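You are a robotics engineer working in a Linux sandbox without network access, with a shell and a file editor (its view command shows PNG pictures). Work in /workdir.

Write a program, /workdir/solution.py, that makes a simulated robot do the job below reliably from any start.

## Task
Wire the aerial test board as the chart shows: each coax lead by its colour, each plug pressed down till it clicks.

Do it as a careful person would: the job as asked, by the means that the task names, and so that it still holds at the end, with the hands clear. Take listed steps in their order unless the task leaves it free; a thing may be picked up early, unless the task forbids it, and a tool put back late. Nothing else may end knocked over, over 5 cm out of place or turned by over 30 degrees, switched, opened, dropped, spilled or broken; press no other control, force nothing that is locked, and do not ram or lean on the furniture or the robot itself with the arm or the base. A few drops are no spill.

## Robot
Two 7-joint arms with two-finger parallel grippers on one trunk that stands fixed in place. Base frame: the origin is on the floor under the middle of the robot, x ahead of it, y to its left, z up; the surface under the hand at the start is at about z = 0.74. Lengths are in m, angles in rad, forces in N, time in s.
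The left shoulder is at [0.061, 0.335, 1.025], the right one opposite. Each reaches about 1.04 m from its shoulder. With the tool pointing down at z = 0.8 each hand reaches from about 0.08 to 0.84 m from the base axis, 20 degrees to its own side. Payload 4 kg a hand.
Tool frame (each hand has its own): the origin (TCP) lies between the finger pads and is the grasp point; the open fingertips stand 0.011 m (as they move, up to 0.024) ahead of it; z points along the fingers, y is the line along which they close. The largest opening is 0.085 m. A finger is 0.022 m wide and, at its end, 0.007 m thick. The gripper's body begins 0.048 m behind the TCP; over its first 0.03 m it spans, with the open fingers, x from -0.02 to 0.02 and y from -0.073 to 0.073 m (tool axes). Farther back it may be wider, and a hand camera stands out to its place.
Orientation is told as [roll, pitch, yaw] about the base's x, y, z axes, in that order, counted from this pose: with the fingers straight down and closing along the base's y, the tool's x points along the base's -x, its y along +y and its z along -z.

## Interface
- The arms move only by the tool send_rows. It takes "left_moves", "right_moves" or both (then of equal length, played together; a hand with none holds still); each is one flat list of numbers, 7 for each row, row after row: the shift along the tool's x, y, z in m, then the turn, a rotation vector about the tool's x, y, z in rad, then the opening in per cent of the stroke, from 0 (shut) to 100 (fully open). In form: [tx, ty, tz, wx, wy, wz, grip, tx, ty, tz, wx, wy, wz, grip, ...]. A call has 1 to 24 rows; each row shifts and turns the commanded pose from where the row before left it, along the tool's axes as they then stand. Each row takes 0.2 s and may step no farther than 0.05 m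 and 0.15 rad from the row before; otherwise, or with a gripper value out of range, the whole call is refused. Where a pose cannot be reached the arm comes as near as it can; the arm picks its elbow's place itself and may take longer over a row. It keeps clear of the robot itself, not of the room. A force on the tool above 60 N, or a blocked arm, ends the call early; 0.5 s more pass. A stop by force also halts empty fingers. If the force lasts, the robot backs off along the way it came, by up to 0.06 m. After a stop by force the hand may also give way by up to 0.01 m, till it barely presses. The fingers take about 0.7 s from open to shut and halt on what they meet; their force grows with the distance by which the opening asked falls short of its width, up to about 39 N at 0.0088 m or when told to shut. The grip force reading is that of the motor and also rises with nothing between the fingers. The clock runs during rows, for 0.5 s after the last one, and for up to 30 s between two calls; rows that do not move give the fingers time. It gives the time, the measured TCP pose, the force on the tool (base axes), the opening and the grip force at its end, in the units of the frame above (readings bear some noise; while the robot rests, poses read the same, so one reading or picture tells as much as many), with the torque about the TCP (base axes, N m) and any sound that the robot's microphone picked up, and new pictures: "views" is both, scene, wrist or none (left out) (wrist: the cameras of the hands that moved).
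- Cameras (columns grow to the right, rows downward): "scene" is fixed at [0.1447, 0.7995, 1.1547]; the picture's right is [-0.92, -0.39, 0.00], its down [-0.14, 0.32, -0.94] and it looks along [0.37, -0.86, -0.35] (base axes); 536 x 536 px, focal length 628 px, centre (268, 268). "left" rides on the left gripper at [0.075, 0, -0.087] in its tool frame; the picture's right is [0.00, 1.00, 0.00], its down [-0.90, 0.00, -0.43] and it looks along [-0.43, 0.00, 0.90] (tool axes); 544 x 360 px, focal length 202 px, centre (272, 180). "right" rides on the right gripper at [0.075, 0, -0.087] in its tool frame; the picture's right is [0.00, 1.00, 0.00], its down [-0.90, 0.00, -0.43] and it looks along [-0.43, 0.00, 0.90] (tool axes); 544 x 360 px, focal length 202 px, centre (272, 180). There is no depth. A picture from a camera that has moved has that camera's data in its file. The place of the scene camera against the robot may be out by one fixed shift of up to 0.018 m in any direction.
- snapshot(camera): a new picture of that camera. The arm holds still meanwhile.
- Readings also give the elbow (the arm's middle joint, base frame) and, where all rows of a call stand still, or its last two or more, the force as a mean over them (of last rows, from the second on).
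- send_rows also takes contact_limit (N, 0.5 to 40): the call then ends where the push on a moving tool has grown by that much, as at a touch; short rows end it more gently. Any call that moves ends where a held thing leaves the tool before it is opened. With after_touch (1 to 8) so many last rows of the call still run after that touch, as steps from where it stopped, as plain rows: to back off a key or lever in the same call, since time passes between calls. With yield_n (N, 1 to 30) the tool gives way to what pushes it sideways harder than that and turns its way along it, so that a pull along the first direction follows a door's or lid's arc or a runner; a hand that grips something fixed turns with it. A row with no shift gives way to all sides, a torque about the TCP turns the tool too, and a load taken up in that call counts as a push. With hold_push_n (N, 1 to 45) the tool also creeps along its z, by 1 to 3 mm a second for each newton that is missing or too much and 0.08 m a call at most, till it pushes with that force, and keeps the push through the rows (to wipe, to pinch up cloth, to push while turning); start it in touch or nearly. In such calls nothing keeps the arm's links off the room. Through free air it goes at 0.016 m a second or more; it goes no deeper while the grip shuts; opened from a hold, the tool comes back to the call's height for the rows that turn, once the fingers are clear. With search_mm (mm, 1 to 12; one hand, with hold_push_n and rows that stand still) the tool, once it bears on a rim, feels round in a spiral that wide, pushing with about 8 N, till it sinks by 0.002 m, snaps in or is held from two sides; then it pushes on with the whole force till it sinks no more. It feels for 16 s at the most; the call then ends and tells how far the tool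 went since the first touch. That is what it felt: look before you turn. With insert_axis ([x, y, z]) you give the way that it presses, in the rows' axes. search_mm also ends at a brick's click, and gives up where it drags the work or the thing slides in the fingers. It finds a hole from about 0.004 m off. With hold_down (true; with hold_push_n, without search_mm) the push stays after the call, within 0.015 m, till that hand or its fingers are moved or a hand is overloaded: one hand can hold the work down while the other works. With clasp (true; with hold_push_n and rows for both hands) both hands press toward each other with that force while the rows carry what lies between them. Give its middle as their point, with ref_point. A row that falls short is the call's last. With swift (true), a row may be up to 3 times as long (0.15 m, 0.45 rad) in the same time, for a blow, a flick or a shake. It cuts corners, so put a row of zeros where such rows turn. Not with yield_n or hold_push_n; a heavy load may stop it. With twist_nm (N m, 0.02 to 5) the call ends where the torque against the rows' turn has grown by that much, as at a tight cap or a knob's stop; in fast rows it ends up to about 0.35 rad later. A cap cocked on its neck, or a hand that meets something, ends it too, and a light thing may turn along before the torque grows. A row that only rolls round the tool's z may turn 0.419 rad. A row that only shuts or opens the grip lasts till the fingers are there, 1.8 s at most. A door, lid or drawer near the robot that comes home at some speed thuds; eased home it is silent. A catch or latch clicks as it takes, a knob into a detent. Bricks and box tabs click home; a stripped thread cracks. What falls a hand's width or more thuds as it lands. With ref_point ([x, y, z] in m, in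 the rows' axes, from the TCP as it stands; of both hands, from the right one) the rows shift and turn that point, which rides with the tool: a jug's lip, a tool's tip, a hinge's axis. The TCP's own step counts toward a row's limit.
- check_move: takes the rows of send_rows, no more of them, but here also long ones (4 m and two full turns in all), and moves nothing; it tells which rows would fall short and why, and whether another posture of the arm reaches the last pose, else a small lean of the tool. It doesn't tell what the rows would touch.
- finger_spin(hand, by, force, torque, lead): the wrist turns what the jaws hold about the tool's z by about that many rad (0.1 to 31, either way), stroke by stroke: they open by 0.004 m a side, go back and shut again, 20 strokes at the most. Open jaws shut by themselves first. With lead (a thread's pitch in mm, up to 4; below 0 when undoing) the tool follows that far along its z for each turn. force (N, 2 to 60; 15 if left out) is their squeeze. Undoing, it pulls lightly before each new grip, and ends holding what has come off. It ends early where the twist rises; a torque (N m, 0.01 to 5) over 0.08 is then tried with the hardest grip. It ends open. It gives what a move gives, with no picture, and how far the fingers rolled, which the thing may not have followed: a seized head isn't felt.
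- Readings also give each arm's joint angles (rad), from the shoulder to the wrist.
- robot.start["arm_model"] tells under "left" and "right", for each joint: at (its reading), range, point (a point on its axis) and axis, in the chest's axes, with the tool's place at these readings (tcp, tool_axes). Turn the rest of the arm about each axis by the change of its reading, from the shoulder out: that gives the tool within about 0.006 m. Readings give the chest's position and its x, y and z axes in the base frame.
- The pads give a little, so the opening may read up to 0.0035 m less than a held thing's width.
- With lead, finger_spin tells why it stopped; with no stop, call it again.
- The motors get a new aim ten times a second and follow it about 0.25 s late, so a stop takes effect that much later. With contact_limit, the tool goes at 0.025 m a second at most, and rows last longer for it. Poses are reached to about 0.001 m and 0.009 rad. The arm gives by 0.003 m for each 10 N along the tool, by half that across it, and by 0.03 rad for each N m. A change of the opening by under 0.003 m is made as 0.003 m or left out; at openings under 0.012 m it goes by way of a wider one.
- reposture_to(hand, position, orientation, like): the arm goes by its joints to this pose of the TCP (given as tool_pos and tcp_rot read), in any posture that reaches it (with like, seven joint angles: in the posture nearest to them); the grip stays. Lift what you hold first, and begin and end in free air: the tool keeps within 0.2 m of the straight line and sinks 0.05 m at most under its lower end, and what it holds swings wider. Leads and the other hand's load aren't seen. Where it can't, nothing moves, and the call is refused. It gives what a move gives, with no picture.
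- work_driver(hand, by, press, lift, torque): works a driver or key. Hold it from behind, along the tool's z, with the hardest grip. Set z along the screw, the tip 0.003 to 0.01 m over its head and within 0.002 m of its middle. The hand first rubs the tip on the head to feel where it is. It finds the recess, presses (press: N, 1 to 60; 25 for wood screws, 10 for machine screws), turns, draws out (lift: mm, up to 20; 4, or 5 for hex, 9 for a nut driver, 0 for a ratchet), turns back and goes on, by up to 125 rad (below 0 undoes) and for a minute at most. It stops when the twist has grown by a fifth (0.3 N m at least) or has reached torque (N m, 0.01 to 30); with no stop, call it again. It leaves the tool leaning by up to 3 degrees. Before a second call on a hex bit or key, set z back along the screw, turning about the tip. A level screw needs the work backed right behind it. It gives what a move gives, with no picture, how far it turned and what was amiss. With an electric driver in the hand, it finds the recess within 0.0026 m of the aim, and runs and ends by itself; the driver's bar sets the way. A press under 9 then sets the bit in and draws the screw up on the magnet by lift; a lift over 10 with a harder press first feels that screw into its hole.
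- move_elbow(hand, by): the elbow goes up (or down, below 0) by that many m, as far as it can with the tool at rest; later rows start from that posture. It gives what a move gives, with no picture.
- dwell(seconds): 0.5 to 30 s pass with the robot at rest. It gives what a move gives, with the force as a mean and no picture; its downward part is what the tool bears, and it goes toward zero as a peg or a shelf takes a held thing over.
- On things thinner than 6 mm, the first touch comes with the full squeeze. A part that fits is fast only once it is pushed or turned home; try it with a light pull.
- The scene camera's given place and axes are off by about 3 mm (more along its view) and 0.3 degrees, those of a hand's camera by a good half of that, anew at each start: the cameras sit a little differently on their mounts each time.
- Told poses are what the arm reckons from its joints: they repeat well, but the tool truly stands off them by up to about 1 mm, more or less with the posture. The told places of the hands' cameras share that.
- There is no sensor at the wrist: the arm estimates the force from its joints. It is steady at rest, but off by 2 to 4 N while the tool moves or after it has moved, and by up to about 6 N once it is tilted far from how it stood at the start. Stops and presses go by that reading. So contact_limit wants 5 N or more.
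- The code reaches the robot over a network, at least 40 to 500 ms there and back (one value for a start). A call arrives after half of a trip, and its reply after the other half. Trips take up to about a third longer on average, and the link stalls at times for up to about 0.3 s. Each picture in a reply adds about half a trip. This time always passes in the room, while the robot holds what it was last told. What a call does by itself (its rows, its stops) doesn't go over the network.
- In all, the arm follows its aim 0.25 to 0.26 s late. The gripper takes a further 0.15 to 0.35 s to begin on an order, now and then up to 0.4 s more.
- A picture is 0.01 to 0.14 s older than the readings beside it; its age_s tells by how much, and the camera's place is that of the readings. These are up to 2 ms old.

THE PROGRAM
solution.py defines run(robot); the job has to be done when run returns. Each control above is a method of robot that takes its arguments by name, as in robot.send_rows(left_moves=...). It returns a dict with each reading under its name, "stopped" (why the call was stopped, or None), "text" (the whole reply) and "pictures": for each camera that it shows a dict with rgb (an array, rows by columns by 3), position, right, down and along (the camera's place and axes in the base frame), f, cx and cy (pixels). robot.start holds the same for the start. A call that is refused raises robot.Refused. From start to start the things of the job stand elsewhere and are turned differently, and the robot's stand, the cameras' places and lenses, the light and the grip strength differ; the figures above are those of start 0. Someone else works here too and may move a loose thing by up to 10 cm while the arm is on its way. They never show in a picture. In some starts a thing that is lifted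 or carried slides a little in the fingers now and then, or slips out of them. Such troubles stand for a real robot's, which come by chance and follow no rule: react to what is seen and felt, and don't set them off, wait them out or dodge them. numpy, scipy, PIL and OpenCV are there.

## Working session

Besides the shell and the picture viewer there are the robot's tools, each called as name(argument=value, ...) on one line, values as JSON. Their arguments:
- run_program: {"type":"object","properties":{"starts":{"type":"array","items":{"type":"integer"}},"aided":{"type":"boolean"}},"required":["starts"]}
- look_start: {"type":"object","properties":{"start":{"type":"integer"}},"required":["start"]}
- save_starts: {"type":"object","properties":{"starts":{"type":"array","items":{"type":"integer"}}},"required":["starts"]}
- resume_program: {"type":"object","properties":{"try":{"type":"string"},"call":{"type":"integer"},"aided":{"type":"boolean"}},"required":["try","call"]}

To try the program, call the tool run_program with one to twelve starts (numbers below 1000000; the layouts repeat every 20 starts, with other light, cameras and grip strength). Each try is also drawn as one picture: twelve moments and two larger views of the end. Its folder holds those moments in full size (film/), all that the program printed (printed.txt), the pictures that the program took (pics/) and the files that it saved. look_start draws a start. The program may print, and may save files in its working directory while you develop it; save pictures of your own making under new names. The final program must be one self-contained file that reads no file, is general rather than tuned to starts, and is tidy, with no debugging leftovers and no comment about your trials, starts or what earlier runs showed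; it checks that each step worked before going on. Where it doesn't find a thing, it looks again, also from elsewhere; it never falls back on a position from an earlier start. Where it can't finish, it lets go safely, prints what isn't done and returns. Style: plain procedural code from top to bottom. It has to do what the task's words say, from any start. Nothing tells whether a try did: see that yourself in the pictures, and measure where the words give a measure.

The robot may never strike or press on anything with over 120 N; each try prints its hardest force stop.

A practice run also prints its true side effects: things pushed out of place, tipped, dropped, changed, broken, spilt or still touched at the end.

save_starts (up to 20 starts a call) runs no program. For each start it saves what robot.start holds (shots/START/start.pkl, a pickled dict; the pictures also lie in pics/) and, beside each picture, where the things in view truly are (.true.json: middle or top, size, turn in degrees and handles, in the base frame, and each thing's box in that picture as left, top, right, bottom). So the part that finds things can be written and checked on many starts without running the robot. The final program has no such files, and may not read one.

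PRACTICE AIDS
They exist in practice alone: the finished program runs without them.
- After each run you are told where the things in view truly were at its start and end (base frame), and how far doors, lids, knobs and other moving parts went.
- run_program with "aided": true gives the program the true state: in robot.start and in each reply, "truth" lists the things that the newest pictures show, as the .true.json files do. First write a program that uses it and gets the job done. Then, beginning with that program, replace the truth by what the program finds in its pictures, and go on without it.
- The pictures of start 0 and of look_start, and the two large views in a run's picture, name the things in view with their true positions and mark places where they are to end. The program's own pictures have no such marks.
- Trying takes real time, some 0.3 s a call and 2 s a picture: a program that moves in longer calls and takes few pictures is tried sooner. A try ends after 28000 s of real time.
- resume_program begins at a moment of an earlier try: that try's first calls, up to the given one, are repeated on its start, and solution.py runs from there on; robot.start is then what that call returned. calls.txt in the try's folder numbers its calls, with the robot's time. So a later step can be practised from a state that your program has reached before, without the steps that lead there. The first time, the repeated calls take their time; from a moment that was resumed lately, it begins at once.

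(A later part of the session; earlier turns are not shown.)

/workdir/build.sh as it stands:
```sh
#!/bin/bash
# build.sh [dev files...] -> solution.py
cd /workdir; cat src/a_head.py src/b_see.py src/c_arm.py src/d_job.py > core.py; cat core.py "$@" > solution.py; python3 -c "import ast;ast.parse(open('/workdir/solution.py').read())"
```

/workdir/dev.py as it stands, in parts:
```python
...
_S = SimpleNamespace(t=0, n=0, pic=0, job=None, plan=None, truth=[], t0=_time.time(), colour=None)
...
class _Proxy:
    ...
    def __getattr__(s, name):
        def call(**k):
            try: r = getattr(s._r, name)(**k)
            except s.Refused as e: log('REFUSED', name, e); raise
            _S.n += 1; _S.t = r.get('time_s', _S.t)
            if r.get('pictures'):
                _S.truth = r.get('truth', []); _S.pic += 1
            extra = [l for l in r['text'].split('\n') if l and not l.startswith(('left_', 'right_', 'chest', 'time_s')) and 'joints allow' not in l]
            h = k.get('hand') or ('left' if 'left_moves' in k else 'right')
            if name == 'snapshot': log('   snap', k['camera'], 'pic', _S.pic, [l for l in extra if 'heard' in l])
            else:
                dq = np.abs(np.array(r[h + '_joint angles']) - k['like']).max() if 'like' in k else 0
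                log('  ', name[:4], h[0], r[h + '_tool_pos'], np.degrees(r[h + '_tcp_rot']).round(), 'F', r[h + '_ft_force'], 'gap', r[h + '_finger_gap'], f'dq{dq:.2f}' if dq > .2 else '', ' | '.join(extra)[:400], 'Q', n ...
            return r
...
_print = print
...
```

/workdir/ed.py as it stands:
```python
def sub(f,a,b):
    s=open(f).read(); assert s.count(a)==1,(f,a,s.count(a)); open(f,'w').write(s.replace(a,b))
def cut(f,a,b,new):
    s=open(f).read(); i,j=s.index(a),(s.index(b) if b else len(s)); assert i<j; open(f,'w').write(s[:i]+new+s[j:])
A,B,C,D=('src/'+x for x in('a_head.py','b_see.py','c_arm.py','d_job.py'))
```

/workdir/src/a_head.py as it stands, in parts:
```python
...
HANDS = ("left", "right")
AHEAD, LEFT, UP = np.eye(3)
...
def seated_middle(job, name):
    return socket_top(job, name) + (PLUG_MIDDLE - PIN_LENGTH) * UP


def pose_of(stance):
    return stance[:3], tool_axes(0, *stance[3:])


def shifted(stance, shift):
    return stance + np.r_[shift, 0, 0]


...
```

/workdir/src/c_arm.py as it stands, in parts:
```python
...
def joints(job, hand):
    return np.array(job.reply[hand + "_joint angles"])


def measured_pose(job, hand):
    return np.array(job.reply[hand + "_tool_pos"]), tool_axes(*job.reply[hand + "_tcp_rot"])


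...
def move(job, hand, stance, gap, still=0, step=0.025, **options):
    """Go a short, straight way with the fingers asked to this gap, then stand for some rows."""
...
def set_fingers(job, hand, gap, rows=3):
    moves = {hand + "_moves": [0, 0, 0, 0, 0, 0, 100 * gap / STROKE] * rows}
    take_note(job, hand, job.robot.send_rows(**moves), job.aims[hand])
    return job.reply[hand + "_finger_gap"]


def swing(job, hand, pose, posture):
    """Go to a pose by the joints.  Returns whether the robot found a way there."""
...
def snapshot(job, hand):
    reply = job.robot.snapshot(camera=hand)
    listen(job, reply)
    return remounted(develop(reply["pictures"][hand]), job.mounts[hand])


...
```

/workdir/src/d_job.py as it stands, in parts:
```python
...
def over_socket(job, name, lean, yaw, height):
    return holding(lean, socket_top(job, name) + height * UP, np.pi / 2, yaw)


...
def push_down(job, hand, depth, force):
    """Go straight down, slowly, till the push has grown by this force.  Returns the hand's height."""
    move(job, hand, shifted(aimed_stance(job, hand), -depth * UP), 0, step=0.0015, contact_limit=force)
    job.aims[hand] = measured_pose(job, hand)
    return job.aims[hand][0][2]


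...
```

View /workdir/v/v.png

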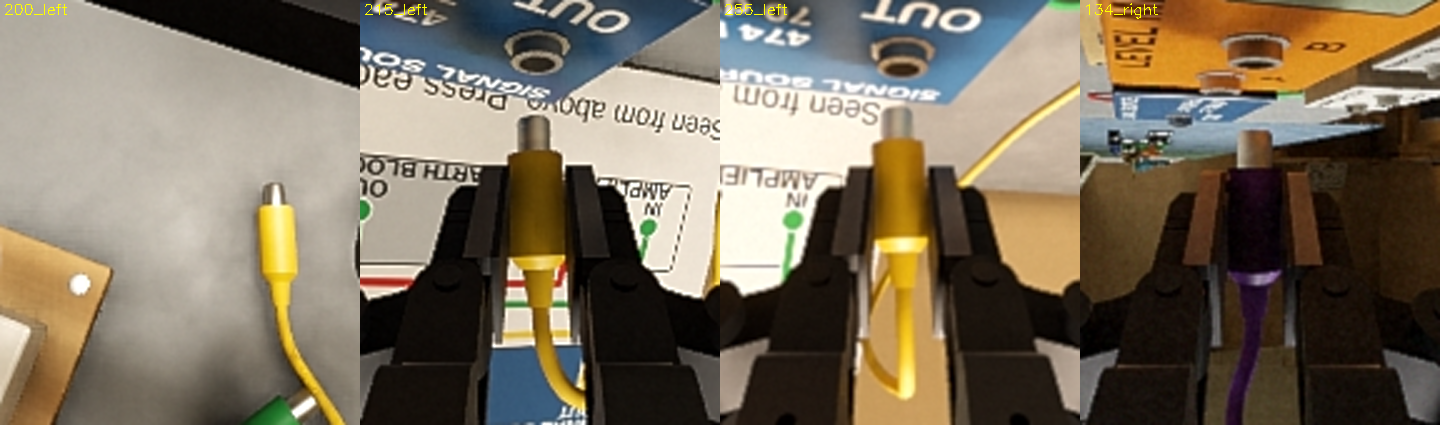

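```bash
cd /workdir && python3 - <<'E'
from ed import *
sub('dev.py',"'gap', r[h + '_finger_gap'],","'gap', r[h + '_finger_gap'], 'G', r[h + '_grasp_force'],")
E
cat > x4.py <<'E'
CASE = ('/workdir/runs/017_start6/state_149.pkl', 'left', 45, 30, 'source OUT', 'yellow')
MODE = 'boot'
def run(robot):
    f, hand, lean, yaw, name, colour = CASE
    state, _ = _pickle.load(open(f, 'rb')); job = SimpleNamespace(robot=_Proxy(robot), **state)
    job.reply = robot.start; job.aims = {h: measured_pose(job, h) for h in HANDS}
    goal = over_socket(job, name, np.radians(lean), np.radians(yaw), 0)
    def tr(tag):
        job.robot.snapshot(camera=hand)
        for t in _S.truth:
            if t['name'] == colour + ' coax plug' and np.linalg.norm(t['centre'] - seated_middle(job, name)) < .03: _print(tag, np.round((t['centre'] - seated_middle(job, name)) * 1000, 1), 'tilt', t['tilt'], 'hand', np.round((measured_pose(job, hand)[0] - goal[:3]) * 1000, 1), job.reply[hand + '_finger_gap'], job.reply[hand + '_ft_force'], job.clicks)
    tr('start')
    set_fingers(job, hand, 0.02, 5); tr('open')
    move(job, hand, shifted(goal, -0.005 * UP), 0.02); tr('centred')
    if MODE == 'boot':
        move(job, hand, shifted(goal, 0.011 * UP), 0.02); tr('up')
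    set_fingers(job, hand, 0, 6); tr('shut')
    push_down(job, hand, 0.024, 25); tr('pushed')
    set_fingers(job, hand, 0.03, 5); tr('free')
E
./build.sh dev.py x4.py
```

```text
(no output)
```

resume_program(try="017_start6", call=181, aided=true)

```text
start 6: the program ran to its end; ended at 380 s after 13 calls; force stops 0; side effects: none; picture: runs/018_start6/film.png
truly, at the start (base frame, m): yellow coax lead middle [0.352, 0.382, 0.75]; yellow coax plug middle [0.263, 0.35, 0.747], turned -70.0 degrees; yellow coax plug middle [0.278, 0.309, 0.747], turned -70.0 degrees; green coax lead middle [0.446, 0.291, 0.743]; green coax plug middle [0.373, 0.357, 0.747], turned -127.0 degrees; green coax plug middle [0.346, 0.322, 0.747], turned -127.0 degrees; red coax lead middle [0.36, 0.401, 0.743]; blue coax lead middle [0.483, -0.317, 0.743]; blue coax plug middle [0.386, -0.289, 0.747], turned -93.0 degrees; blue coax plug middle [0.38, -0.332, 0.747], turned -94.0 degrees; purple coax lead middle [0.568, -0.228, 0.743]; purple coax plug middle [0.475, -0.184, 0.747], turned -104.0 degrees; purple coax plug middle [0.468, -0.225, 0.747], turned -104.0 degrees; wiring chart middle [0.685, 0.183, 0.873], turned -82.0 degrees
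truly, at the end (base frame, m): yellow coax lead middle [0.553, 0.267, 0.851]; yellow coax plug middle [0.498, 0.302, 0.758], turned -132.0 degrees; yellow coax plug middle [0.501, 0.197, 0.818], turned -72.0 degrees; green coax lead middle [0.446, 0.291, 0.743]; green coax plug middle [0.373, 0.357, 0.748], turned -127.0 degrees; green coax plug middle [0.346, 0.322, 0.747], turned -127.0 degrees; red coax lead middle [0.361, 0.401, 0.743]; red coax plug middle [0.259, 0.401, 0.748], turned -101.0 degrees; blue coax lead middle [0.452, 0.051, 0.836]; blue coax plug middle [0.371, -0.037, 0.795], turned -118.0 degrees; blue coax plug middle [0.5, 0.059, 0.813], turned -122.0 degrees; purple coax lead middle [0.454, -0.004, 0.835]; purple coax plug middle [0.371, -0.084, 0.794], turned -141.0 degrees; purple coax plug middle [0.5, 0.008, 0.812], turned -125.0 degrees; wiring chart middle [0.685, 0.183, 0.873], turned -82.0 degrees
start [2.3 2.3 5. ] tilt 6 hand [ 0.   3.3 -6.4] 0.0148 [-1.9, -2.8, 7.8] 4
open [1.3 2.3 5. ] tilt 5 hand [ 0.   3.2 -6.4] 0.0196 [0.0, 0.9, -0.1] 4
centred [1.3 2.3 5. ] tilt 5 hand [ 0.   3.4 -9.7] 0.0196 [-0.1, 1.1, 1.3] 4
up [1.3 2.3 5. ] tilt 5 hand [0.6 3.3 6.4] 0.0196 [-0.2, 2.4, 0.0] 4
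shut [1.3 2.3 5. ] tilt 6 hand [0.6 3.2 6.4] 0.0144 [-0.3, 1.6, 0.4] 4
pushed [1.3 3.3 5. ] tilt 8 hand [1.4 3.4 6.3] 0.0144 [-1.8, 1.5, 1.6] 4
free [1.3 2.3 6. ] tilt 6 hand [1.4 3.5 5.3] 0.03 [-0.3, 1.2, 0.3] 4
```

```bash
cd /workdir && cut -c1-330 runs/018_start6/log.txt | grep -v snap | sed 's/Q \[.*//'; grep "#181\]" runs/017_start6/log.txt | head -1 | cut -c1-600; grep -m1 BOARD runs/017_start6/log.txt | cut -c1-60
```

```text
[ 370.1 #2]    send l [0.4839, 0.1887, 0.8297] [ -1. -46.  27.] F [0.0, 0.9, -0.1] gap 0.0196 G 0.0   
[ 371.1 #4]    send l [0.4839, 0.1889, 0.8264] [  1. -45.  30.] F [-0.1, 1.1, 1.3] gap 0.0196 G 0.1   
[ 372.1 #6]    send l [0.4845, 0.1888, 0.8425] [  0. -45.  30.] F [-0.2, 2.4, 0.0] gap 0.0196 G 0.0   
[ 374.6 #8]    send l [0.4845, 0.1887, 0.8425] [  0. -45.  30.] F [-0.3, 1.6, 0.4] gap 0.0144 G 41.7   
[ 377.7 #10]    send l [0.4853, 0.1889, 0.8424] [  1. -45.  30.] F [-1.8, 1.5, 1.6] gap 0.0144 G 41.8  stopped in row 12 (left hand): the force on the tool changed by as much as was asked; the commanded pose now lies on the row's line, as far along as the tool got 
[ 379.9 #12]    send l [0.4853, 0.189, 0.8414] [  0. -45.  30.] F [-0.3, 1.2, 0.3] gap 0.03 G 0.0   
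[ 367.5 #181]    send l [0.4842, 0.1891, 0.8296] [ -1. -46.  27.] F [-1.9, -2.8, 7.8] gap 0.0148  the left tool went since the first touch: [0.0002, 0.004, -0.0061] Q [ 0.12  1.03 -1.05  2.25 -1.36 -1.58 -2.76]
[  42.7 #20] BOARD [0.3699 0.0645 0.0013] {'left': array([ 0
```

```bash
cd /workdir && grep -E "#(17[6-9]|18[0-6])\] +(send|repo)" runs/017_start6/log.txt | sed -E 's/F \[.*Q/Q/; s/ +/ /g' | cut -c1-150; grep send runs/018_start6/log.txt | sed -E 's/F \[.*Q/Q/; s/ +/ /g' | cut -c1-150; grep -m1 "stopped in row" runs/018_start6/log.txt | cut -c150-700; sed -n '181,183p' runs/017_start6/calls.txt | cut -c1-300
```

```text
[ 345.1 #176] repo l [0.4841, 0.1854, 0.8858] [ 0. -45. 30.] Q [ 0.06 0.96 -1.23 2.15 -1.53 -1.66 -2.61]
[ 346.3 #177] send l [0.4832, 0.1854, 0.854] [ 0. -45. 30.] Q [ 0.09 1.03 -1.17 2.17 -1.47 -1.66 -2.68]
[ 347.8 #179] send l [0.4839, 0.1848, 0.8424] [ 0. -45. 30.] Q [ 0.1 1.05 -1.14 2.17 -1.45 -1.66 -2.7 ]
[ 350.3 #180] send l [0.4839, 0.1852, 0.8358] [ 0. -45. 30.] Q [ 0.11 1.06 -1.12 2.17 -1.44 -1.65 -2.72]
[ 367.5 #181] send l [0.4842, 0.1891, 0.8296] [ -1. -46. 27.] Q [ 0.12 1.03 -1.05 2.25 -1.36 -1.58 -2.76]
[ 368.3 #182] send l [0.485, 0.1875, 0.8297] [ -0. -46. 30.] Q [ 0.14 1.04 -1.05 2.19 -1.42 -1.6 -2.76]
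[ 372.0 #183] send l [0.4867, 0.1878, 0.8215] [ -1. -48. 31.] Q [ 0.18 1.07 -1.01 2.19 -1.4 -1.62 -2.81]
[ 376.7 #184] send l [0.4865, 0.1876, 0.8213] [ -1. -48. 31.] Q [ 0.18 1.07 -1. 2.19 -1.4 -1.63 -2.82]
[ 378.0 #185] send l [0.4878, 0.188, 0.8384] [ 0. -47. 31.] Q [ 0.16 1.03 -1.04 2.17 -1.44 -1.62 -2.75]
[ 378.8 #186] send l [0.4847, 0.1866, 0.8507] [ 0. -44. 30.] Q [ 0.1 0.98 -1.1 2.17 -1.48 -1.57 -2.68]
[ 370.1 #2] send l [0.4839, 0.1887, 0.8297] [ -1. -46. 27.] Q [ 0.12 1.03 -1.05 2.25 -1.36 -1.58 -2.76]
[ 371.1 #4] send l [0.4839, 0.1889, 0.8264] [ 1. -45. 30.] Q [ 0.14 1.04 -1.05 2.18 -1.44 -1.58 -2.74]
[ 372.1 #6] send l [0.4845, 0.1888, 0.8425] [ 0. -45. 30.] Q [ 0.12 1. -1.08 2.18 -1.47 -1.58 -2.71]
[ 374.6 #8] send l [0.4845, 0.1887, 0.8425] [ 0. -45. 30.] Q [ 0.12 1. -1.08 2.18 -1.47 -1.58 -2.71]
[ 377.7 #10] send l [0.4853, 0.1889, 0.8424] [ 1. -45. 30.] Q [ 0.13 1. -1.06 2.17 -1.47 -1.58 -2.72]
[ 379.9 #12] send l [0.4853, 0.189, 0.8414] [ 0. -45. 30.] Q [ 0.12 1. -1.07 2.17 -1.47 -1.57 -2.71]
e tool changed by as much as was asked; the commanded pose now lies on the row's line, as far along as the tool got Q [ 0.13  1.   -1.06  2.17 -1.47 -1.58 -2.72]
181 367.5 s send_rows
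182 368.3 s send_rows
183 372.0 s send_rows
```

```bash
cd /workdir && python3 - <<'E'
from ed import *
cut('x4.py',"    tr('start')",None,'''    def at(shift): swing(job, hand, pose_of(shifted(goal, np.array(shift))), joints(job, hand))
    tr('start')
    at([0, 0, -0.007]); tr('centred')
    set_fingers(job, hand, 0.02, 5); tr('open')
    at([0, 0, -0.005]); tr('centred')
    set_fingers(job, hand, 0, 6); tr('shut')
    push_down(job, hand, 0.012, 25); tr('pushed')
    set_fingers(job, hand, 0.03, 5); tr('free')
''')
E
./build.sh dev.py x4.py
```

```text
(no output)
```

resume_program(try="017_start6", call=181, aided=true)

```text
start 6: the program ran to its end; ended at 380 s after 13 calls; force stops 0; side effects: none; picture: runs/019_start6/film.png
truly, at the start (base frame, m): yellow coax lead middle [0.352, 0.382, 0.75]; yellow coax plug middle [0.263, 0.35, 0.747], turned -70.0 degrees; yellow coax plug middle [0.278, 0.309, 0.747], turned -70.0 degrees; green coax lead middle [0.446, 0.291, 0.743]; green coax plug middle [0.373, 0.357, 0.747], turned -127.0 degrees; green coax plug middle [0.346, 0.322, 0.747], turned -127.0 degrees; red coax lead middle [0.36, 0.401, 0.743]; blue coax lead middle [0.483, -0.317, 0.743]; blue coax plug middle [0.386, -0.289, 0.747], turned -93.0 degrees; blue coax plug middle [0.38, -0.332, 0.747], turned -94.0 degrees; purple coax lead middle [0.568, -0.228, 0.743]; purple coax plug middle [0.475, -0.184, 0.747], turned -104.0 degrees; purple coax plug middle [0.468, -0.225, 0.747], turned -104.0 degrees; wiring chart middle [0.685, 0.183, 0.873], turned -82.0 degrees
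truly, at the end (base frame, m): yellow coax lead middle [0.543, 0.27, 0.861]; yellow coax plug middle [0.499, 0.303, 0.761], turned -125.0 degrees; yellow coax plug middle [0.501, 0.196, 0.816], turned -65.0 degrees; green coax lead middle [0.446, 0.291, 0.743]; green coax plug middle [0.373, 0.357, 0.748], turned -127.0 degrees; green coax plug middle [0.346, 0.322, 0.747], turned -127.0 degrees; red coax lead middle [0.361, 0.401, 0.743]; blue coax lead middle [0.452, 0.051, 0.836]; blue coax plug middle [0.371, -0.037, 0.795], turned -118.0 degrees; blue coax plug middle [0.5, 0.059, 0.813], turned -122.0 degrees; purple coax lead middle [0.454, -0.004, 0.835]; purple coax plug middle [0.371, -0.084, 0.794], turned -141.0 degrees; purple coax plug middle [0.5, 0.008, 0.812], turned -125.0 degrees; wiring chart middle [0.685, 0.183, 0.873], turned -82.0 degrees
start [2.3 2.3 5. ] tilt 6 hand [ 0.   3.3 -6.4] 0.0148 [-1.9, -2.8, 7.8] 4
centred [2.3 2.3 5. ] tilt 6 hand [ 1.2  1.8 -6.2] 0.0148 [2.4, 4.1, 1.2] 4
open [2.3 2.3 5. ] tilt 5 hand [ 1.2  1.8 -6.2] 0.0196 [0.3, 1.6, -1.0] 4
centred [1.3 2.3 6. ] tilt 5 hand [ 0.   0.3 -5. ] 0.0196 [0.6, 1.9, 0.5] 4
shut [2.3 1.3 6. ] tilt 5 hand [ 0.   0.5 -4.9] 0.0148 [0.2, 2.2, 0.5] 4
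pushed [1.3 1.3 4. ] tilt 4 hand [-0.4  0.2 -6.5] 0.0148 [-5.1, 3.5, 20.5] 4
free [1.3 1.3 4. ] tilt 4 hand [-0.5  0.2 -6.5] 0.0304 [0.1, 2.1, 0.4] 4
```

```bash
cd /workdir; ls; wc -l src/*.py; cat build.sh; cat src/a_head.py
```

```text
ba.py
boards.pkl
build.sh
core.py
cs.pkl
ctx.py
dev.py
ds.py
ed.py
lib0.py
log.txt
off.py
pic.py
pics
pp.py
runs
shots
sm.py
solution.py
src
src_011
start0
t_a.py
t_arm.py
t_ch.py
t_col.py
t_f2.py
t_f3.py
t_fit.py
t_hand.py
t_hand2.py
t_p2.py
t_p3.py
t_p4.py
t_plan.py
t_s.py
t_see.py
t_shape.py
v
vw.py
x1.py
x2.py
x3.py
x4.py
  158 src/a_head.py
  329 src/b_see.py
  312 src/c_arm.py
  534 src/d_job.py
 1333 total
#!/bin/bash
# build.sh [dev files...] -> solution.py
cd /workdir; cat src/a_head.py src/b_see.py src/c_arm.py src/d_job.py > core.py; cat core.py "$@" > solution.py; python3 -c "import ast;ast.parse(open('/workdir/solution.py').read())"
"""Wire the aerial test board as its chart shows.

The hand cameras find the board, the chart and the plugs.  A plug that lies flat is taken
with the hand leaning over its cord, so that a quarter turn of the wrist stands it upright.
The first plug of a lead goes in while the second is laid on a free part of the table, from
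where it is fetched in turn.  A plug counts as home only when its click has been heard.

Lengths are in m and angles in rad.  A pose is a pair: position, matrix of the tool's axes.
A stance is a pose without roll, as an array: x, y, z, pitch, yaw.  A posture is seven joint
angles.  A step that does not work raises RuntimeError, and the lead is then tried afresh.
"""
from itertools import product
from types import SimpleNamespace

import cv2
import numpy as np
from scipy.optimize import least_squares, linear_sum_assignment
from scipy.spatial.distance import cdist
from scipy.spatial.transform import Rotation

HANDS = ("left", "right")
AHEAD, LEFT, UP = np.eye(3)
TABLE, CEILING = 0.74, 1.6

# The board in its own frame: u runs back from the front row of sockets, v to the left of its
# middle, and heights count from the table.
SOCKETS = {
    "amplifier IN": (0.0, 0.149, 0.044), "amplifier OUT": (0.0, 0.103, 0.044),
    "earth block IN": (0.0, 0.045, 0.036), "earth block OUT": (0.0, -0.001, 0.036),
    "splitter IN": (0.0, -0.0575, 0.040), "splitter OUT 1": (0.0, -0.1035, 0.040),
    "splitter OUT 2": (0.0, -0.1495, 0.040), "source OUT": (0.13, 0.130, 0.058),
    "meter A": (0.13, -0.0075, 0.058), "meter B": (0.13, -0.0575, 0.058),
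}
BOXES = {  # u from, u to, v from, v to, height
    "plate": (-0.06, 0.19, -0.185, 0.185, 0.012), "source": (0.09, 0.17, 0.05, 0.16, 0.050),
    "meter": (0.09, 0.17, -0.159, 0.02, 0.050), "amplifier": (-0.032, 0.032, 0.082, 0.17, 0.036),
    "earth block": (-0.032, 0.032, -0.017, 0.062, 0.028), "splitter": (-0.032, 0.032, -0.17, -0.037, 0.032),
}
BOARD_PATCHES = (  # colour, u from, u to, v from, v to, height
    ("orange", 0.093, 0.167, -0.085, 0.017, 0.05), ("orange", 0.093, 0.099, -0.156, -0.09, 0.05),
    ("azure", 0.093, 0.167, 0.053, 0.157, 0.05), ("wood", 0.05, 0.075, -0.18, 0.18, 0.012),
    ("wood", -0.057, -0.045, -0.18, 0.18, 0.012), ("plain", -0.09, -0.066, -0.18, 0.18, 0.0),
    ("plain", -0.028, 0.028, -0.165, -0.04, 0.032), ("plain", -0.028, 0.028, 0.085, 0.165, 0.036),
)
# The bench that the board is screwed to, in the board's frame.
FRONT_EDGE, BACK_WALL, RIGHT_WALL, LEFT_EDGE = -0.171, 0.5, -0.585, 0.65

# The chart: s runs up the leaning sheet and w to the left of its middle.
CHART_LEAN, CHART_LENGTH, CHART_HALF_WIDTH = np.radians(30), 0.308, 0.212
CHART_PATCHES = (  # colour, s from, s to, w from, w to
    ("orange", 0.173, 0.232, -0.169, 0.018), ("azure", 0.173, 0.232, 0.058, 0.171),
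    ("plain", 0.24, 0.265, -0.2, 0.2), ("plain", 0.045, 0.062, -0.2, 0.2),
    ("plain", 0.17, 0.235, 0.025, 0.051), ("plain", 0.17, 0.235, 0.178, 0.205),
    ("plain", 0.17, 0.235, -0.205, -0.176), ("plain", 0.164, 0.166, -0.17, 0.13),
)

# A plug, measured back from its tip, as (from, to, radius): the metal pin, then the coloured parts.
PLUG_PARTS = ((0, 0.010, 0.0047), (0.010, 0.037, 0.0075), (0.037, 0.0395, 0.0058), (0.0395, 0.044, 0.0043),
              (0.044, 0.049, 0.0034), (0.049, 0.056, 0.0025))
PLUG_RADIUS, PLUG_MIDDLE, PLUG_LENGTH, PIN_LENGTH = 0.0075, 0.024, 0.048, 0.010
SHOULDER = 0.016  # behind the plug's middle
GRIP_BACK, GRIP_DEPTH = 0.029, 0.0063  # the pads' lowest corner: behind the tip and under the axis
LEANS = np.radians([45, 38, 31])  # of the hand, from square to the plug toward its cord
SLIGHT_LEANS = np.radians([20, 8, -4])  # these serve only to move a plug to a better place
YAWS, BEARINGS = np.radians(np.arange(-135, 136, 15)), np.radians(np.arange(0, 360, 6))
HANG_HEIGHT, HANG_AHEAD, HANG_ASIDE = 0.30, 0.09, 0.045  # a hanging plug's tip: under and ahead of the upright hand, and toward the bend
LANDING_RADIUS, RESTING_RADIUS = 0.245, 0.18  # from the first socket: where the second plug is set down, and where the cord draws it
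HOVER = 0.08  # how far before its grip the hand takes a close look at a plug
STEEP = np.radians(55)  # a plug that dips more than this is gripped from any side
HUES = {"red": (-15, 17), "yellow": (41, 70), "green": (95, 165), "blue": (217, 248), "purple": (258, 330)}

# What the open fingers hide in a hand's picture: the outline's left half, in pixels.
FINGER_OUTLINE = ((0, 360), (0, 325), (60, 270), (118, 255), (148, 228), (164, 202), (209, 202),
                  (208, 248), (192, 288), (205, 303), (272, 303), (272, 360))

# The hand behind its pads, as balls in the tool frame: x, y, z, radius.
HAND_BALLS = np.array([(x, side * y, z, radius) for x, y, z, radius in (
    (0, 0.026, -0.024, 0.017), (0, 0.038, -0.046, 0.02), (0, 0.05, -0.068, 0.022), (0, 0, -0.085, 0.04),
    (0, 0, -0.125, 0.04), (0.085, 0, -0.1, 0.023), (-0.04, 0.015, -0.103, 0.024), (0.063, 0.027, -0.161, 0.029),
    (0, 0, -0.18, 0.05), (0, 0, -0.24, 0.05), (0, 0, -0.31, 0.055)) for side in ((1, -1) if y else (1,))])
FINGER_CORNER, CAMERA = np.array([-0.011, 0.0, 0.0238]), np.array([0.075, 0.0, -0.087])
STROKE = 0.085
TRUNK_BALLS = np.array([(-0.03, 0, z, 0.05) for z in np.arange(0.78, 1.6, 0.08)]
                       + [(0.06, y, z, 0.055) for y in (0.33, -0.33) for z in np.arange(0.78, 1.04, 0.06)])
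REST = {"left": np.array([0.28, 0.40, 1.17, 0, 0]), "right": np.array([0.28, -0.36, 1.17, 0, 0])}


# ---------------------------------------------------------------- geometry

def unit(vector):
    return vector / np.linalg.norm(vector, axis=-1, keepdims=True)


def heading(angle):
    return np.array([np.cos(angle), np.sin(angle), 0.0])


def wrap(angle):
    return (angle + np.pi) % (2 * np.pi) - np.pi


def turned(axis, angle):
    """Rotation matrices about a unit axis, for one angle or an array of them."""
    return Rotation.from_rotvec(np.multiply.outer(angle, axis)).as_matrix()


def turn_between(axes, other):
    """The rotation vector, in the first set of axes, that leads to the second."""
    return Rotation.from_matrix(axes.T @ other).as_rotvec()


def tool_axes(roll, pitch, yaw):
    return Rotation.from_euler("xyz", [roll, pitch, yaw]).as_matrix() @ np.diag([-1.0, 1.0, -1.0])


def tool_angles(axes):
    return Rotation.from_matrix(axes @ np.diag([-1.0, 1.0, -1.0])).as_euler("xyz")


def to_base(stand, points):
    """Points of a thing that stands on the table at (x, y, yaw), in the base frame."""
    return np.asarray(points) @ turned(UP, stand[2]).T + [stand[0], stand[1], TABLE]


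def from_base(stand, points):
    return (np.asarray(points) - [stand[0], stand[1], TABLE]) @ turned(UP, stand[2])


def on_sheet(s, w):
    """A point of the chart's sheet in the chart's frame."""
    return np.stack([s * np.sin(CHART_LEAN), w, s * np.cos(CHART_LEAN)], -1)


def socket_top(job, name):
    return to_base(job.board, SOCKETS[name])


def seated_middle(job, name):
    return socket_top(job, name) + (PLUG_MIDDLE - PIN_LENGTH) * UP


def pose_of(stance):
    return stance[:3], tool_axes(0, *stance[3:])


def shifted(stance, shift):
    return stance + np.r_[shift, 0, 0]


def route(corners, step=0.03):
    """Stances at even steps along the straight ways from corner to corner."""
    stances = [corners[0]]
    for start, end in zip(corners, corners[1:]):
        length = max(np.linalg.norm(end[:3] - start[:3]), 0.2 * np.linalg.norm(end[3:] - start[3:]))
        stances += list(np.linspace(start, end, 2 + int(length / step))[1:])
    return np.array(stances)
```

```bash
cd /workdir; cat src/b_see.py
```

```text
# ---------------------------------------------------------------- pictures

def ramp(value, low, high):
    return np.clip((value - low) / (high - low), 0, 1)


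def develop(picture):
    """A hand's picture, white-balanced and split into hue, saturation and brightness."""
    rgb = picture["rgb"].astype(np.float32) / 255
    height, width = rgb.shape[:2]
    clear = np.ones((height, width), np.uint8)
    outline = np.array(FINGER_OUTLINE, np.int32)
    cv2.fillPoly(clear, [outline], 0)
    cv2.fillPoly(clear, [outline * [-1, 1] + [width, 0]], 0)
    brightest, dullest = rgb.max(2), rgb.min(2)
    grey = (dullest > 0.78 * brightest) & (brightest > 0.25) & (brightest < 0.9) & (clear > 0)
    if grey.sum() > 2000:
        cast = np.median(rgb[grey] / rgb[grey].mean(1, keepdims=True), 0)
        balanced = rgb / cast.astype(np.float32)
        rgb = np.where(rgb > 0.98, balanced.max(2, keepdims=True), balanced)
    hue, saturation, brightness = cv2.split(cv2.cvtColor(cv2.GaussianBlur(rgb, (0, 0), 0.5), cv2.COLOR_RGB2HSV))
    hue -= (hue < 75) * 14.5 * (brightness - 0.65)  # the camera makes bright warm colours yellower
    axes = np.stack([picture["right"], picture["down"], picture["along"]], 1)
    return SimpleNamespace(hue=hue, saturation=saturation, brightness=brightness, grey=rgb.mean(2),
                           clear=clear.astype(np.float32), eye=np.array(picture["position"]), axes=axes,
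                           f=picture["f"], centre=np.array([picture["cx"], picture["cy"]]) - 0.5)


def remounted(view, mount):
    """The view with its camera shifted and turned by the six numbers of a mounting error."""
    place = {"eye": view.eye + view.axes @ mount[:3], "axes": view.axes @ Rotation.from_rotvec(mount[3:]).as_matrix()}
    return SimpleNamespace(**{**vars(view), **place})


def project(view, points):
    local = (points - view.eye) @ view.axes
    return view.centre + view.f * local[..., :2] / np.maximum(local[..., 2:], 1e-3)


def rays(view, pixels):
    flat = (pixels - view.centre) / view.f
    return unit(np.concatenate([flat, np.ones_like(flat[..., :1])], -1) @ view.axes.T)


def at_height(view, pixels, height):
    way = rays(view, pixels)
    return view.eye + way * (height - view.eye[2]) / np.minimum(way[..., 2:], -1e-3)


def sample(image, view, points):
    """The image's values where the points appear in it, and zero outside."""
    column, row = np.moveaxis(np.rint(np.clip(project(view, points), -1, 1e4)).astype(int), -1, 0)
    return np.pad(image, 1)[np.minimum(row + 1, image.shape[0] + 1), np.minimum(column + 1, image.shape[1] + 1)]


def lead_mask(view, colour):
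    """How surely each pixel has a lead's colour, from 0 to 1."""
    low, high = HUES[colour]
    hue = (view.hue - (low + high) / 2 + 180) % 360 - 180
    strength = view.saturation * (1 + ramp(view.brightness, 0.85, 0.95))
    return ramp((high - low) / 2 - np.abs(hue), -1.5, 1.5) * ramp(strength, 0.15, 0.4) * ramp(view.brightness, 0.05, 0.1)


def surface_masks(view):
    """The pixels that may belong to each of the surfaces that the board and the chart are known by."""
    warm = (view.hue > 15) & (view.hue < 46)
    return {"orange": warm & (view.saturation > 0.6), "wood": warm & (view.saturation > 0.22) & (view.saturation < 0.7),
            "azure": (view.hue > 190) & (view.hue < 220) & (view.saturation > 0.3), "plain": view.saturation < 0.25}


def patch_points(patch, step):
    """A grid over a patch given as (colour, from, to, from, to, ...)."""
    first, second = (np.linspace(low, high, 2 + int((high - low) / step)) for low, high in (patch[1:3], patch[3:5]))
    return [grid.ravel() for grid in np.meshgrid(first, second)]


def match_stand(views, pattern, middle, reach):
    """The stand (x, y, yaw) within reach of the middle at which a pattern of (colour, points)
    agrees best with the views, and that agreement, 1 at the most."""
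    masks = [surface_masks(view) for view in views]
    best, steps = np.array(middle, float), np.array([0.012, 0.012, 0.09])
    for spans in (np.array(reach), steps * 2.01, steps * 0.67):
        xs, ys, yaws = (best[k] + steps[k] * np.arange(-(spans[k] // steps[k]), spans[k] // steps[k] + 1) for k in range(3))
        shifts = np.stack([grid.ravel() for grid in np.meshgrid(xs, ys, [0.0])], -1)
        scores = np.zeros((len(yaws), len(shifts)))
        for row, yaw in zip(scores, yaws):
            for colour, points in pattern:
                where = to_base((0, 0, yaw), points) + shifts[:, None]
                seen = sum(sample(view.clear, view, where).mean(1) for view in views)
                agree = sum(sample(view.clear * mask[colour], view, where).mean(1) for view, mask in zip(views, masks))
                row += np.log(agree / np.maximum(seen, 0.5) + 0.05) * (1 if colour in ("orange", "azure") else 0.4)
        row, column = np.unravel_index(scores.argmax(), scores.shape)
        best, steps = np.array([*shifts[column, :2], yaws[row]]), steps / 3
    weight = sum(1 if colour in ("orange", "azure") else 0.4 for colour, _ in pattern)
    return best, np.exp(scores.max() / weight) - 0.05


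def match_board(views):
    pattern = []
    for patch in BOARD_PATCHES:
        u, v = patch_points(patch, 0.025)
        pattern.append((patch[0], np.stack([u, v, np.full_like(u, patch[5])], -1)))
    return match_stand(views, pattern, (0.45, 0.0, 0.0), (0.2, 0.3, 0.4))


def match_chart(views, middle, reach):
    pattern = [(patch[0], on_sheet(*patch_points(patch, 0.02))) for patch in CHART_PATCHES]
    return match_stand(views, pattern, middle, reach)


def socket_pixel(view, top):
    """Where the dark disc in a bright ring that tops a socket appears, near the given point; or None."""
    step, half, slack = 0.00025, 26, 32
    line = np.arange(-half - slack, half + slack + 1) * step
    grid = top + np.stack(np.meshgrid(line, line, [0.0]), -1)[:, :, 0]
    if sample(view.clear, view, grid[slack:-slack, slack:-slack]).min() == 0:
        return None
    pixels = project(view, grid).astype(np.float32)
    radius = np.hypot(*np.meshgrid(line[slack:-slack], line[slack:-slack])).astype(np.float32)
    patch = cv2.remap(view.grey, pixels[..., 0], pixels[..., 1], cv2.INTER_CUBIC)
    fit = np.nan_to_num(cv2.matchTemplate(patch, ramp(radius, 0.0042, 0.0052), cv2.TM_CCOEFF_NORMED,
                                          mask=np.float32(radius < 0.0062)), posinf=0)
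    row, column = np.unravel_index(fit.argmax(), fit.shape)
    return pixels[row + half, column + half] if fit.max() > 0.8 else None


def fit_board(board, views):
    """Refine the board's stand and both cameras' mounting errors on the sockets in (hand, view) pairs.

    Returns the stand, the errors and how many sightings of each hand agree with them."""
    guess = np.r_[board, np.zeros(12)]
    for _ in range(2):
        sightings = []
        for hand, view in views:
            first = 3 + 6 * HANDS.index(hand)
            for place in SOCKETS.values():
                pixel = socket_pixel(remounted(view, guess[first:first + 6]), to_base(guess[:3], place))
                if pixel is not None:
                    sightings.append((first, view, place, pixel))

        def misses(x):
            gaps = [project(remounted(view, x[first:first + 6]), to_base(x[:3], place)) - pixel
                    for first, view, place, pixel in sightings]
            return np.concatenate(gaps + [0.4 * x[3:] / np.tile([0.002] * 3 + [0.003] * 3, 2)])

        guess = least_squares(misses, guess, loss="cauchy", f_scale=0.7, x_scale=0.001).x
    close = np.hypot(*misses(guess)[:-12].reshape(-1, 2).T) < 1.2
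    counts = [sum(ok and seen[0] == first for ok, seen in zip(close, sightings)) for first in (3, 9)]
    return guess[:3], dict(zip(HANDS, guess[3:].reshape(2, 6))), dict(zip(HANDS, counts))


def read_wiring(view, chart):
    """The two sockets that the chart marks in each colour, or None where it is not plain to read."""
    names, colours = list(SOCKETS), list(HUES) * 2
    u, v, _ = np.array(list(SOCKETS.values())).T
    dots = np.stack([0.094 + 0.83 * u, 1.08 * v], -1)
    disc = np.array([(0, 0), (1, 0), (-1, 0), (0, 1), (0, -1), (0.7, 0.7), (0.7, -0.7), (-0.7, 0.7), (-0.7, -0.7)]) * 0.003
    masks = [lead_mask(view, colour) * view.clear for colour in colours]
    best, wiring = 0.6, None
    slips = np.linspace(-0.008, 0.008, 9)
    for slip in np.stack(np.meshgrid(slips, slips, [0, -0.03, 0.03]), -1).reshape(-1, 3):
        points = to_base(chart + slip, on_sheet(*np.moveaxis(dots[:, None] + disc, -1, 0)))
        shares = np.array([sample(mask, view, points).mean(1) for mask in masks])
        rows, columns = linear_sum_assignment(-shares)
        if shares[rows, columns].min() > best:
            best = shares[rows, columns].min()
            wiring = {colour: sorted(names[columns[row]] for row in rows if colours[row] == colour) for colour in HUES}
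    return wiring


def plug_cover(middle, axis, eye, ways, blur, swell):
    """How far the coloured part of a plug, blurred and swollen by so much, covers each ray from the eye: 0 to 1."""
    offset = middle - eye
    cos = ways @ axis
    sin = np.sqrt(np.maximum(1 - cos ** 2, 1e-4))
    beside = np.abs(np.cross(ways, axis) @ offset) / sin
    back = PLUG_MIDDLE - ((ways @ offset) * cos - offset @ axis) / sin ** 2
    start, end, radius = np.array(PLUG_PARTS).T[..., None]
    bulge = np.abs(cos) * np.sqrt(np.maximum(radius ** 2 - beside ** 2, 0))
    outside = np.maximum(beside - radius, np.maximum(start - back, back - end) * sin - bulge)
    outside = np.maximum(outside[1:].min(0), np.where(cos < 0, -outside[0], -1))
    return 0.5 - 0.5 * np.tanh((outside - swell) / blur)


def plug_axis(yaw, dip):
    return np.cos(dip) * heading(yaw) - np.sin(dip) * UP


def resting_height(dip):
    """The height of a plug's middle when it touches the table."""
    return TABLE + max((PLUG_MIDDLE - end) * np.sin(dip) + part[2] * abs(np.cos(dip)) for part in PLUG_PARTS[:2] for end in part[:2])


def plug_window(view, mask, middle):
    """The rays near a plug's middle that the fingers leave clear, the mask's values there and a pixel's size."""
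    size = np.linalg.norm(middle - view.eye) / view.f
    span = np.arange(-int(0.045 / size), int(0.045 / size) + 1)
    pixels = np.stack(np.meshgrid(span, span), -1).reshape(-1, 2) + np.rint(project(view, middle)).astype(int)
    pixels = pixels[np.all((pixels >= 0) & (pixels < mask.shape[::-1]), 1)]
    ways = rays(view, pixels)
    keep = (np.linalg.norm(np.cross(ways, middle - view.eye), axis=1) < 0.03) & (view.clear[pixels[:, 1], pixels[:, 0]] > 0)
    return ways[keep], mask[pixels[keep, 1], pixels[keep, 0]], size


def overlap(cover, near, mask):
    """The share that a plug's cover and the mask near it have in common."""
    return (cover * mask).sum() / (np.maximum(cover, mask * np.minimum(1, 2 * near)).sum() + 1e-6)


def plug_shift(view, colour, middle, axis):
    """How far toward its tip a plug stands from where it is expected, and its score there.

    The shoulder makes half of the score, since it catches the light when the barrel is in the shade."""
    ways, mask, size = plug_window(view, lead_mask(view, colour), middle)
    shifts, scores = np.arange(-0.014, 0.0141, 0.0005), []
    for shift in shifts:
        layers = np.array([plug_cover(middle + shift * axis, axis, view.eye, ways, blur, 0.2 * size) for blur in (0.55 * size, 0.004)] + [mask])
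        shoulder = np.linalg.norm(np.cross(ways, middle + (shift - SHOULDER) * axis - view.eye), axis=1) < 0.0085
        scores.append((overlap(*layers) + overlap(*layers[:, shoulder])) / 2)
    return shifts[np.argmax(scores)], max(scores)


def fit_plug(views, masks, middle, starts):
    """Fit a plug to the masks near a point, trying each (yaw, dip) in starts.  Returns it, or None.

    The plug has a middle, an axis that points to its tip, and a score: its overlap with the masks."""
    windows = [(view.eye, *plug_window(view, mask, middle)) for view, mask in zip(views, masks)]
    if min(len(window[1]) for window in windows) < 50:
        return None

    def covers(x, blur):
        return [plug_cover(x[:3], plug_axis(*x[3:5]), eye, ways, max(blur, 0.55 * size), swell * size)
                for (eye, ways, _, size), swell in zip(windows, x[5:])]

    def misses(x, blur):
        sunk = max(0, resting_height(x[4]) - x[2])
        return np.concatenate([cover - window[2] for cover, window in zip(covers(x, blur), windows)]
                              + [[sunk * 10000], (x[5:] - 0.2) * (30 if blur else 3)])

    scale = [0.001] * 3 + [0.05] * 2 + [0.5] * len(views)
    rough = [least_squares(misses, np.r_[middle, start, [0.2] * len(views)], args=(0.002,), x_scale=scale, max_nfev=12)
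             for start in starts]
    fine = [least_squares(misses, fit.x, args=(0,), x_scale=scale, max_nfev=15)
            for fit in sorted(rough, key=lambda fit: fit.cost)[:2]]
    x = min(fine, key=lambda fit: fit.cost).x
    score = min(overlap(cover, near, window[2]) for cover, near, window in zip(covers(x, 0), covers(x, 0.004), windows))
    ends = x[:3] + np.outer([0.02, 0, -0.02], plug_axis(*x[3:5]))
    if min(sample(view.clear, view, ends).min() for view in views) == 0 or np.abs(x[5:]).max() > 1.5:
        return None
    if x[2] < TABLE + PLUG_RADIUS + 0.0015 and abs(x[4]) < 0.12:
        x[2], x[4] = TABLE + PLUG_RADIUS, 0
    return SimpleNamespace(middle=x[:3], axis=plug_axis(*x[3:5]), score=score, socket=None)


def over_board(job, view, pixels):
    """Which of the pixels show the board or lie in front of it."""
    over = np.zeros(len(pixels), bool)
    for u0, u1, v0, v1, top in BOXES.values():
        for height in (0, top / 2, top):
            u, v, _ = from_base(job.board, at_height(view, pixels, TABLE + height)).T
            over |= (u > u0 - 0.003) & (u < u1 + 0.003) & (v > v0 - 0.003) & (v < v1 + 0.003)
    return over


def bench_mask(job, view, colour):
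    """The lead's mask without the chart, the board's pale colours and what lies beyond the bench."""
    mask = lead_mask(view, colour) * view.clear
    pixels = np.stack([columns, rows], -1)
    u, v, _ = from_base(job.board, at_height(view, pixels, TABLE + 0.02)).T
    away = (u < FRONT_EDGE - 0.08) | (u > BACK_WALL) | (v < RIGHT_WALL) | (v > LEFT_EDGE)
    if colour in ("yellow", "blue"):
        away |= over_board(job, view, pixels) & (view.saturation[rows, columns] < 0.45)
    for height in (0.03, 0.07, 0.11, 0.16, 0.22):
        x, y, z = from_base(job.chart, at_height(view, pixels, TABLE + height)).T
        away |= (x > z * np.tan(CHART_LEAN)) & (np.abs(y) < CHART_HALF_WIDTH - 0.015) & (view.eye[2] > TABLE + height)
    mask[rows[away], columns[away]] = 0
    return mask


def thickness(mask):
    """Each pixel's distance from the edge of the mask, with glints filled in."""
    solid = cv2.morphologyEx(np.uint8(mask > 0.5), cv2.MORPH_CLOSE, np.ones((2, 2), np.uint8))
    return cv2.distanceTransform(solid, cv2.DIST_L2, 5)


def find_plugs(job, views, colour):
    """The loose plugs of a colour that both views show, the clearest first."""
    masks = [bench_mask(job, view, colour) for view in views]
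    depths = [thickness(mask) for mask in masks]
    rows, columns = np.nonzero(depths[0] >= 2)
    pixels = np.stack([columns, rows], -1)
    points = np.concatenate([at_height(views[0], pixels, TABLE + height) for height in np.arange(PLUG_RADIUS, 0.1, 0.004)])
    radii = np.array([sample(depth, view, points) * ((points - view.eye) @ view.axes[:, 2]) / view.f
                      for view, depth in zip(views, depths)])
    likely = (radii.min(0) > 0.005) & (radii.max(0) < 0.0115)
    standing = [seated_middle(job, name) for name in job.seated & set(job.wiring[colour])]
    for middle in standing:
        likely &= np.linalg.norm(points - middle, axis=1) > 0.02
    points, merit = points[likely], (radii.min(0) - 0.03 * points[:, 2])[likely]
    plugs = []
    for _ in range(8):
        if len(points) == 0:
            break
        near = np.linalg.norm(points - points[merit.argmax()], axis=1) < 0.016
        level = near & (np.abs(points[:, 2] - points[merit.argmax(), 2]) < 0.001)
        middle = points[level].mean(0)
        along = np.linalg.svd(points[level] - middle, full_matrices=False)[2][0]
        yaw = np.arctan2(along[1], along[0])
        plug = fit_plug(views, masks, middle, [(yaw + quarter * np.pi / 2, 0) for quarter in range(4)] + [(yaw, 0.8), (yaw + np.pi, 0.8)])
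        if (plug and plug.score > 0.6 and all(np.linalg.norm(plug.middle - other.middle) > 0.012 for other in plugs)
                and all(np.linalg.norm(plug.middle - other) > 0.035 for other in standing)):
            plugs.append(plug)
            near |= np.linalg.norm(np.cross(unit(points - views[0].eye), plug.middle - views[0].eye), axis=1) < 0.012
        points, merit = points[~near], merit[~near]
    return sorted(plugs, key=lambda plug: -plug.score)[:2]


def table_clutter(job, view, colour):
    """Points of a lead that lie on the table, as rows of x, y and the lead's thickness there."""
    depth = thickness(bench_mask(job, view, colour))
    rows, columns = np.nonzero(depth)
    pixels = np.stack([columns, rows], -1)
    points = at_height(view, pixels, TABLE + 0.005)
    widest = cv2.dilate(depth, np.ones((9, 9), np.uint8))[rows, columns]
    points[:, 2] = 2 * widest * ((points - view.eye) @ view.axes[:, 2]) / view.f
    return points[~over_board(job, view, pixels)]
```

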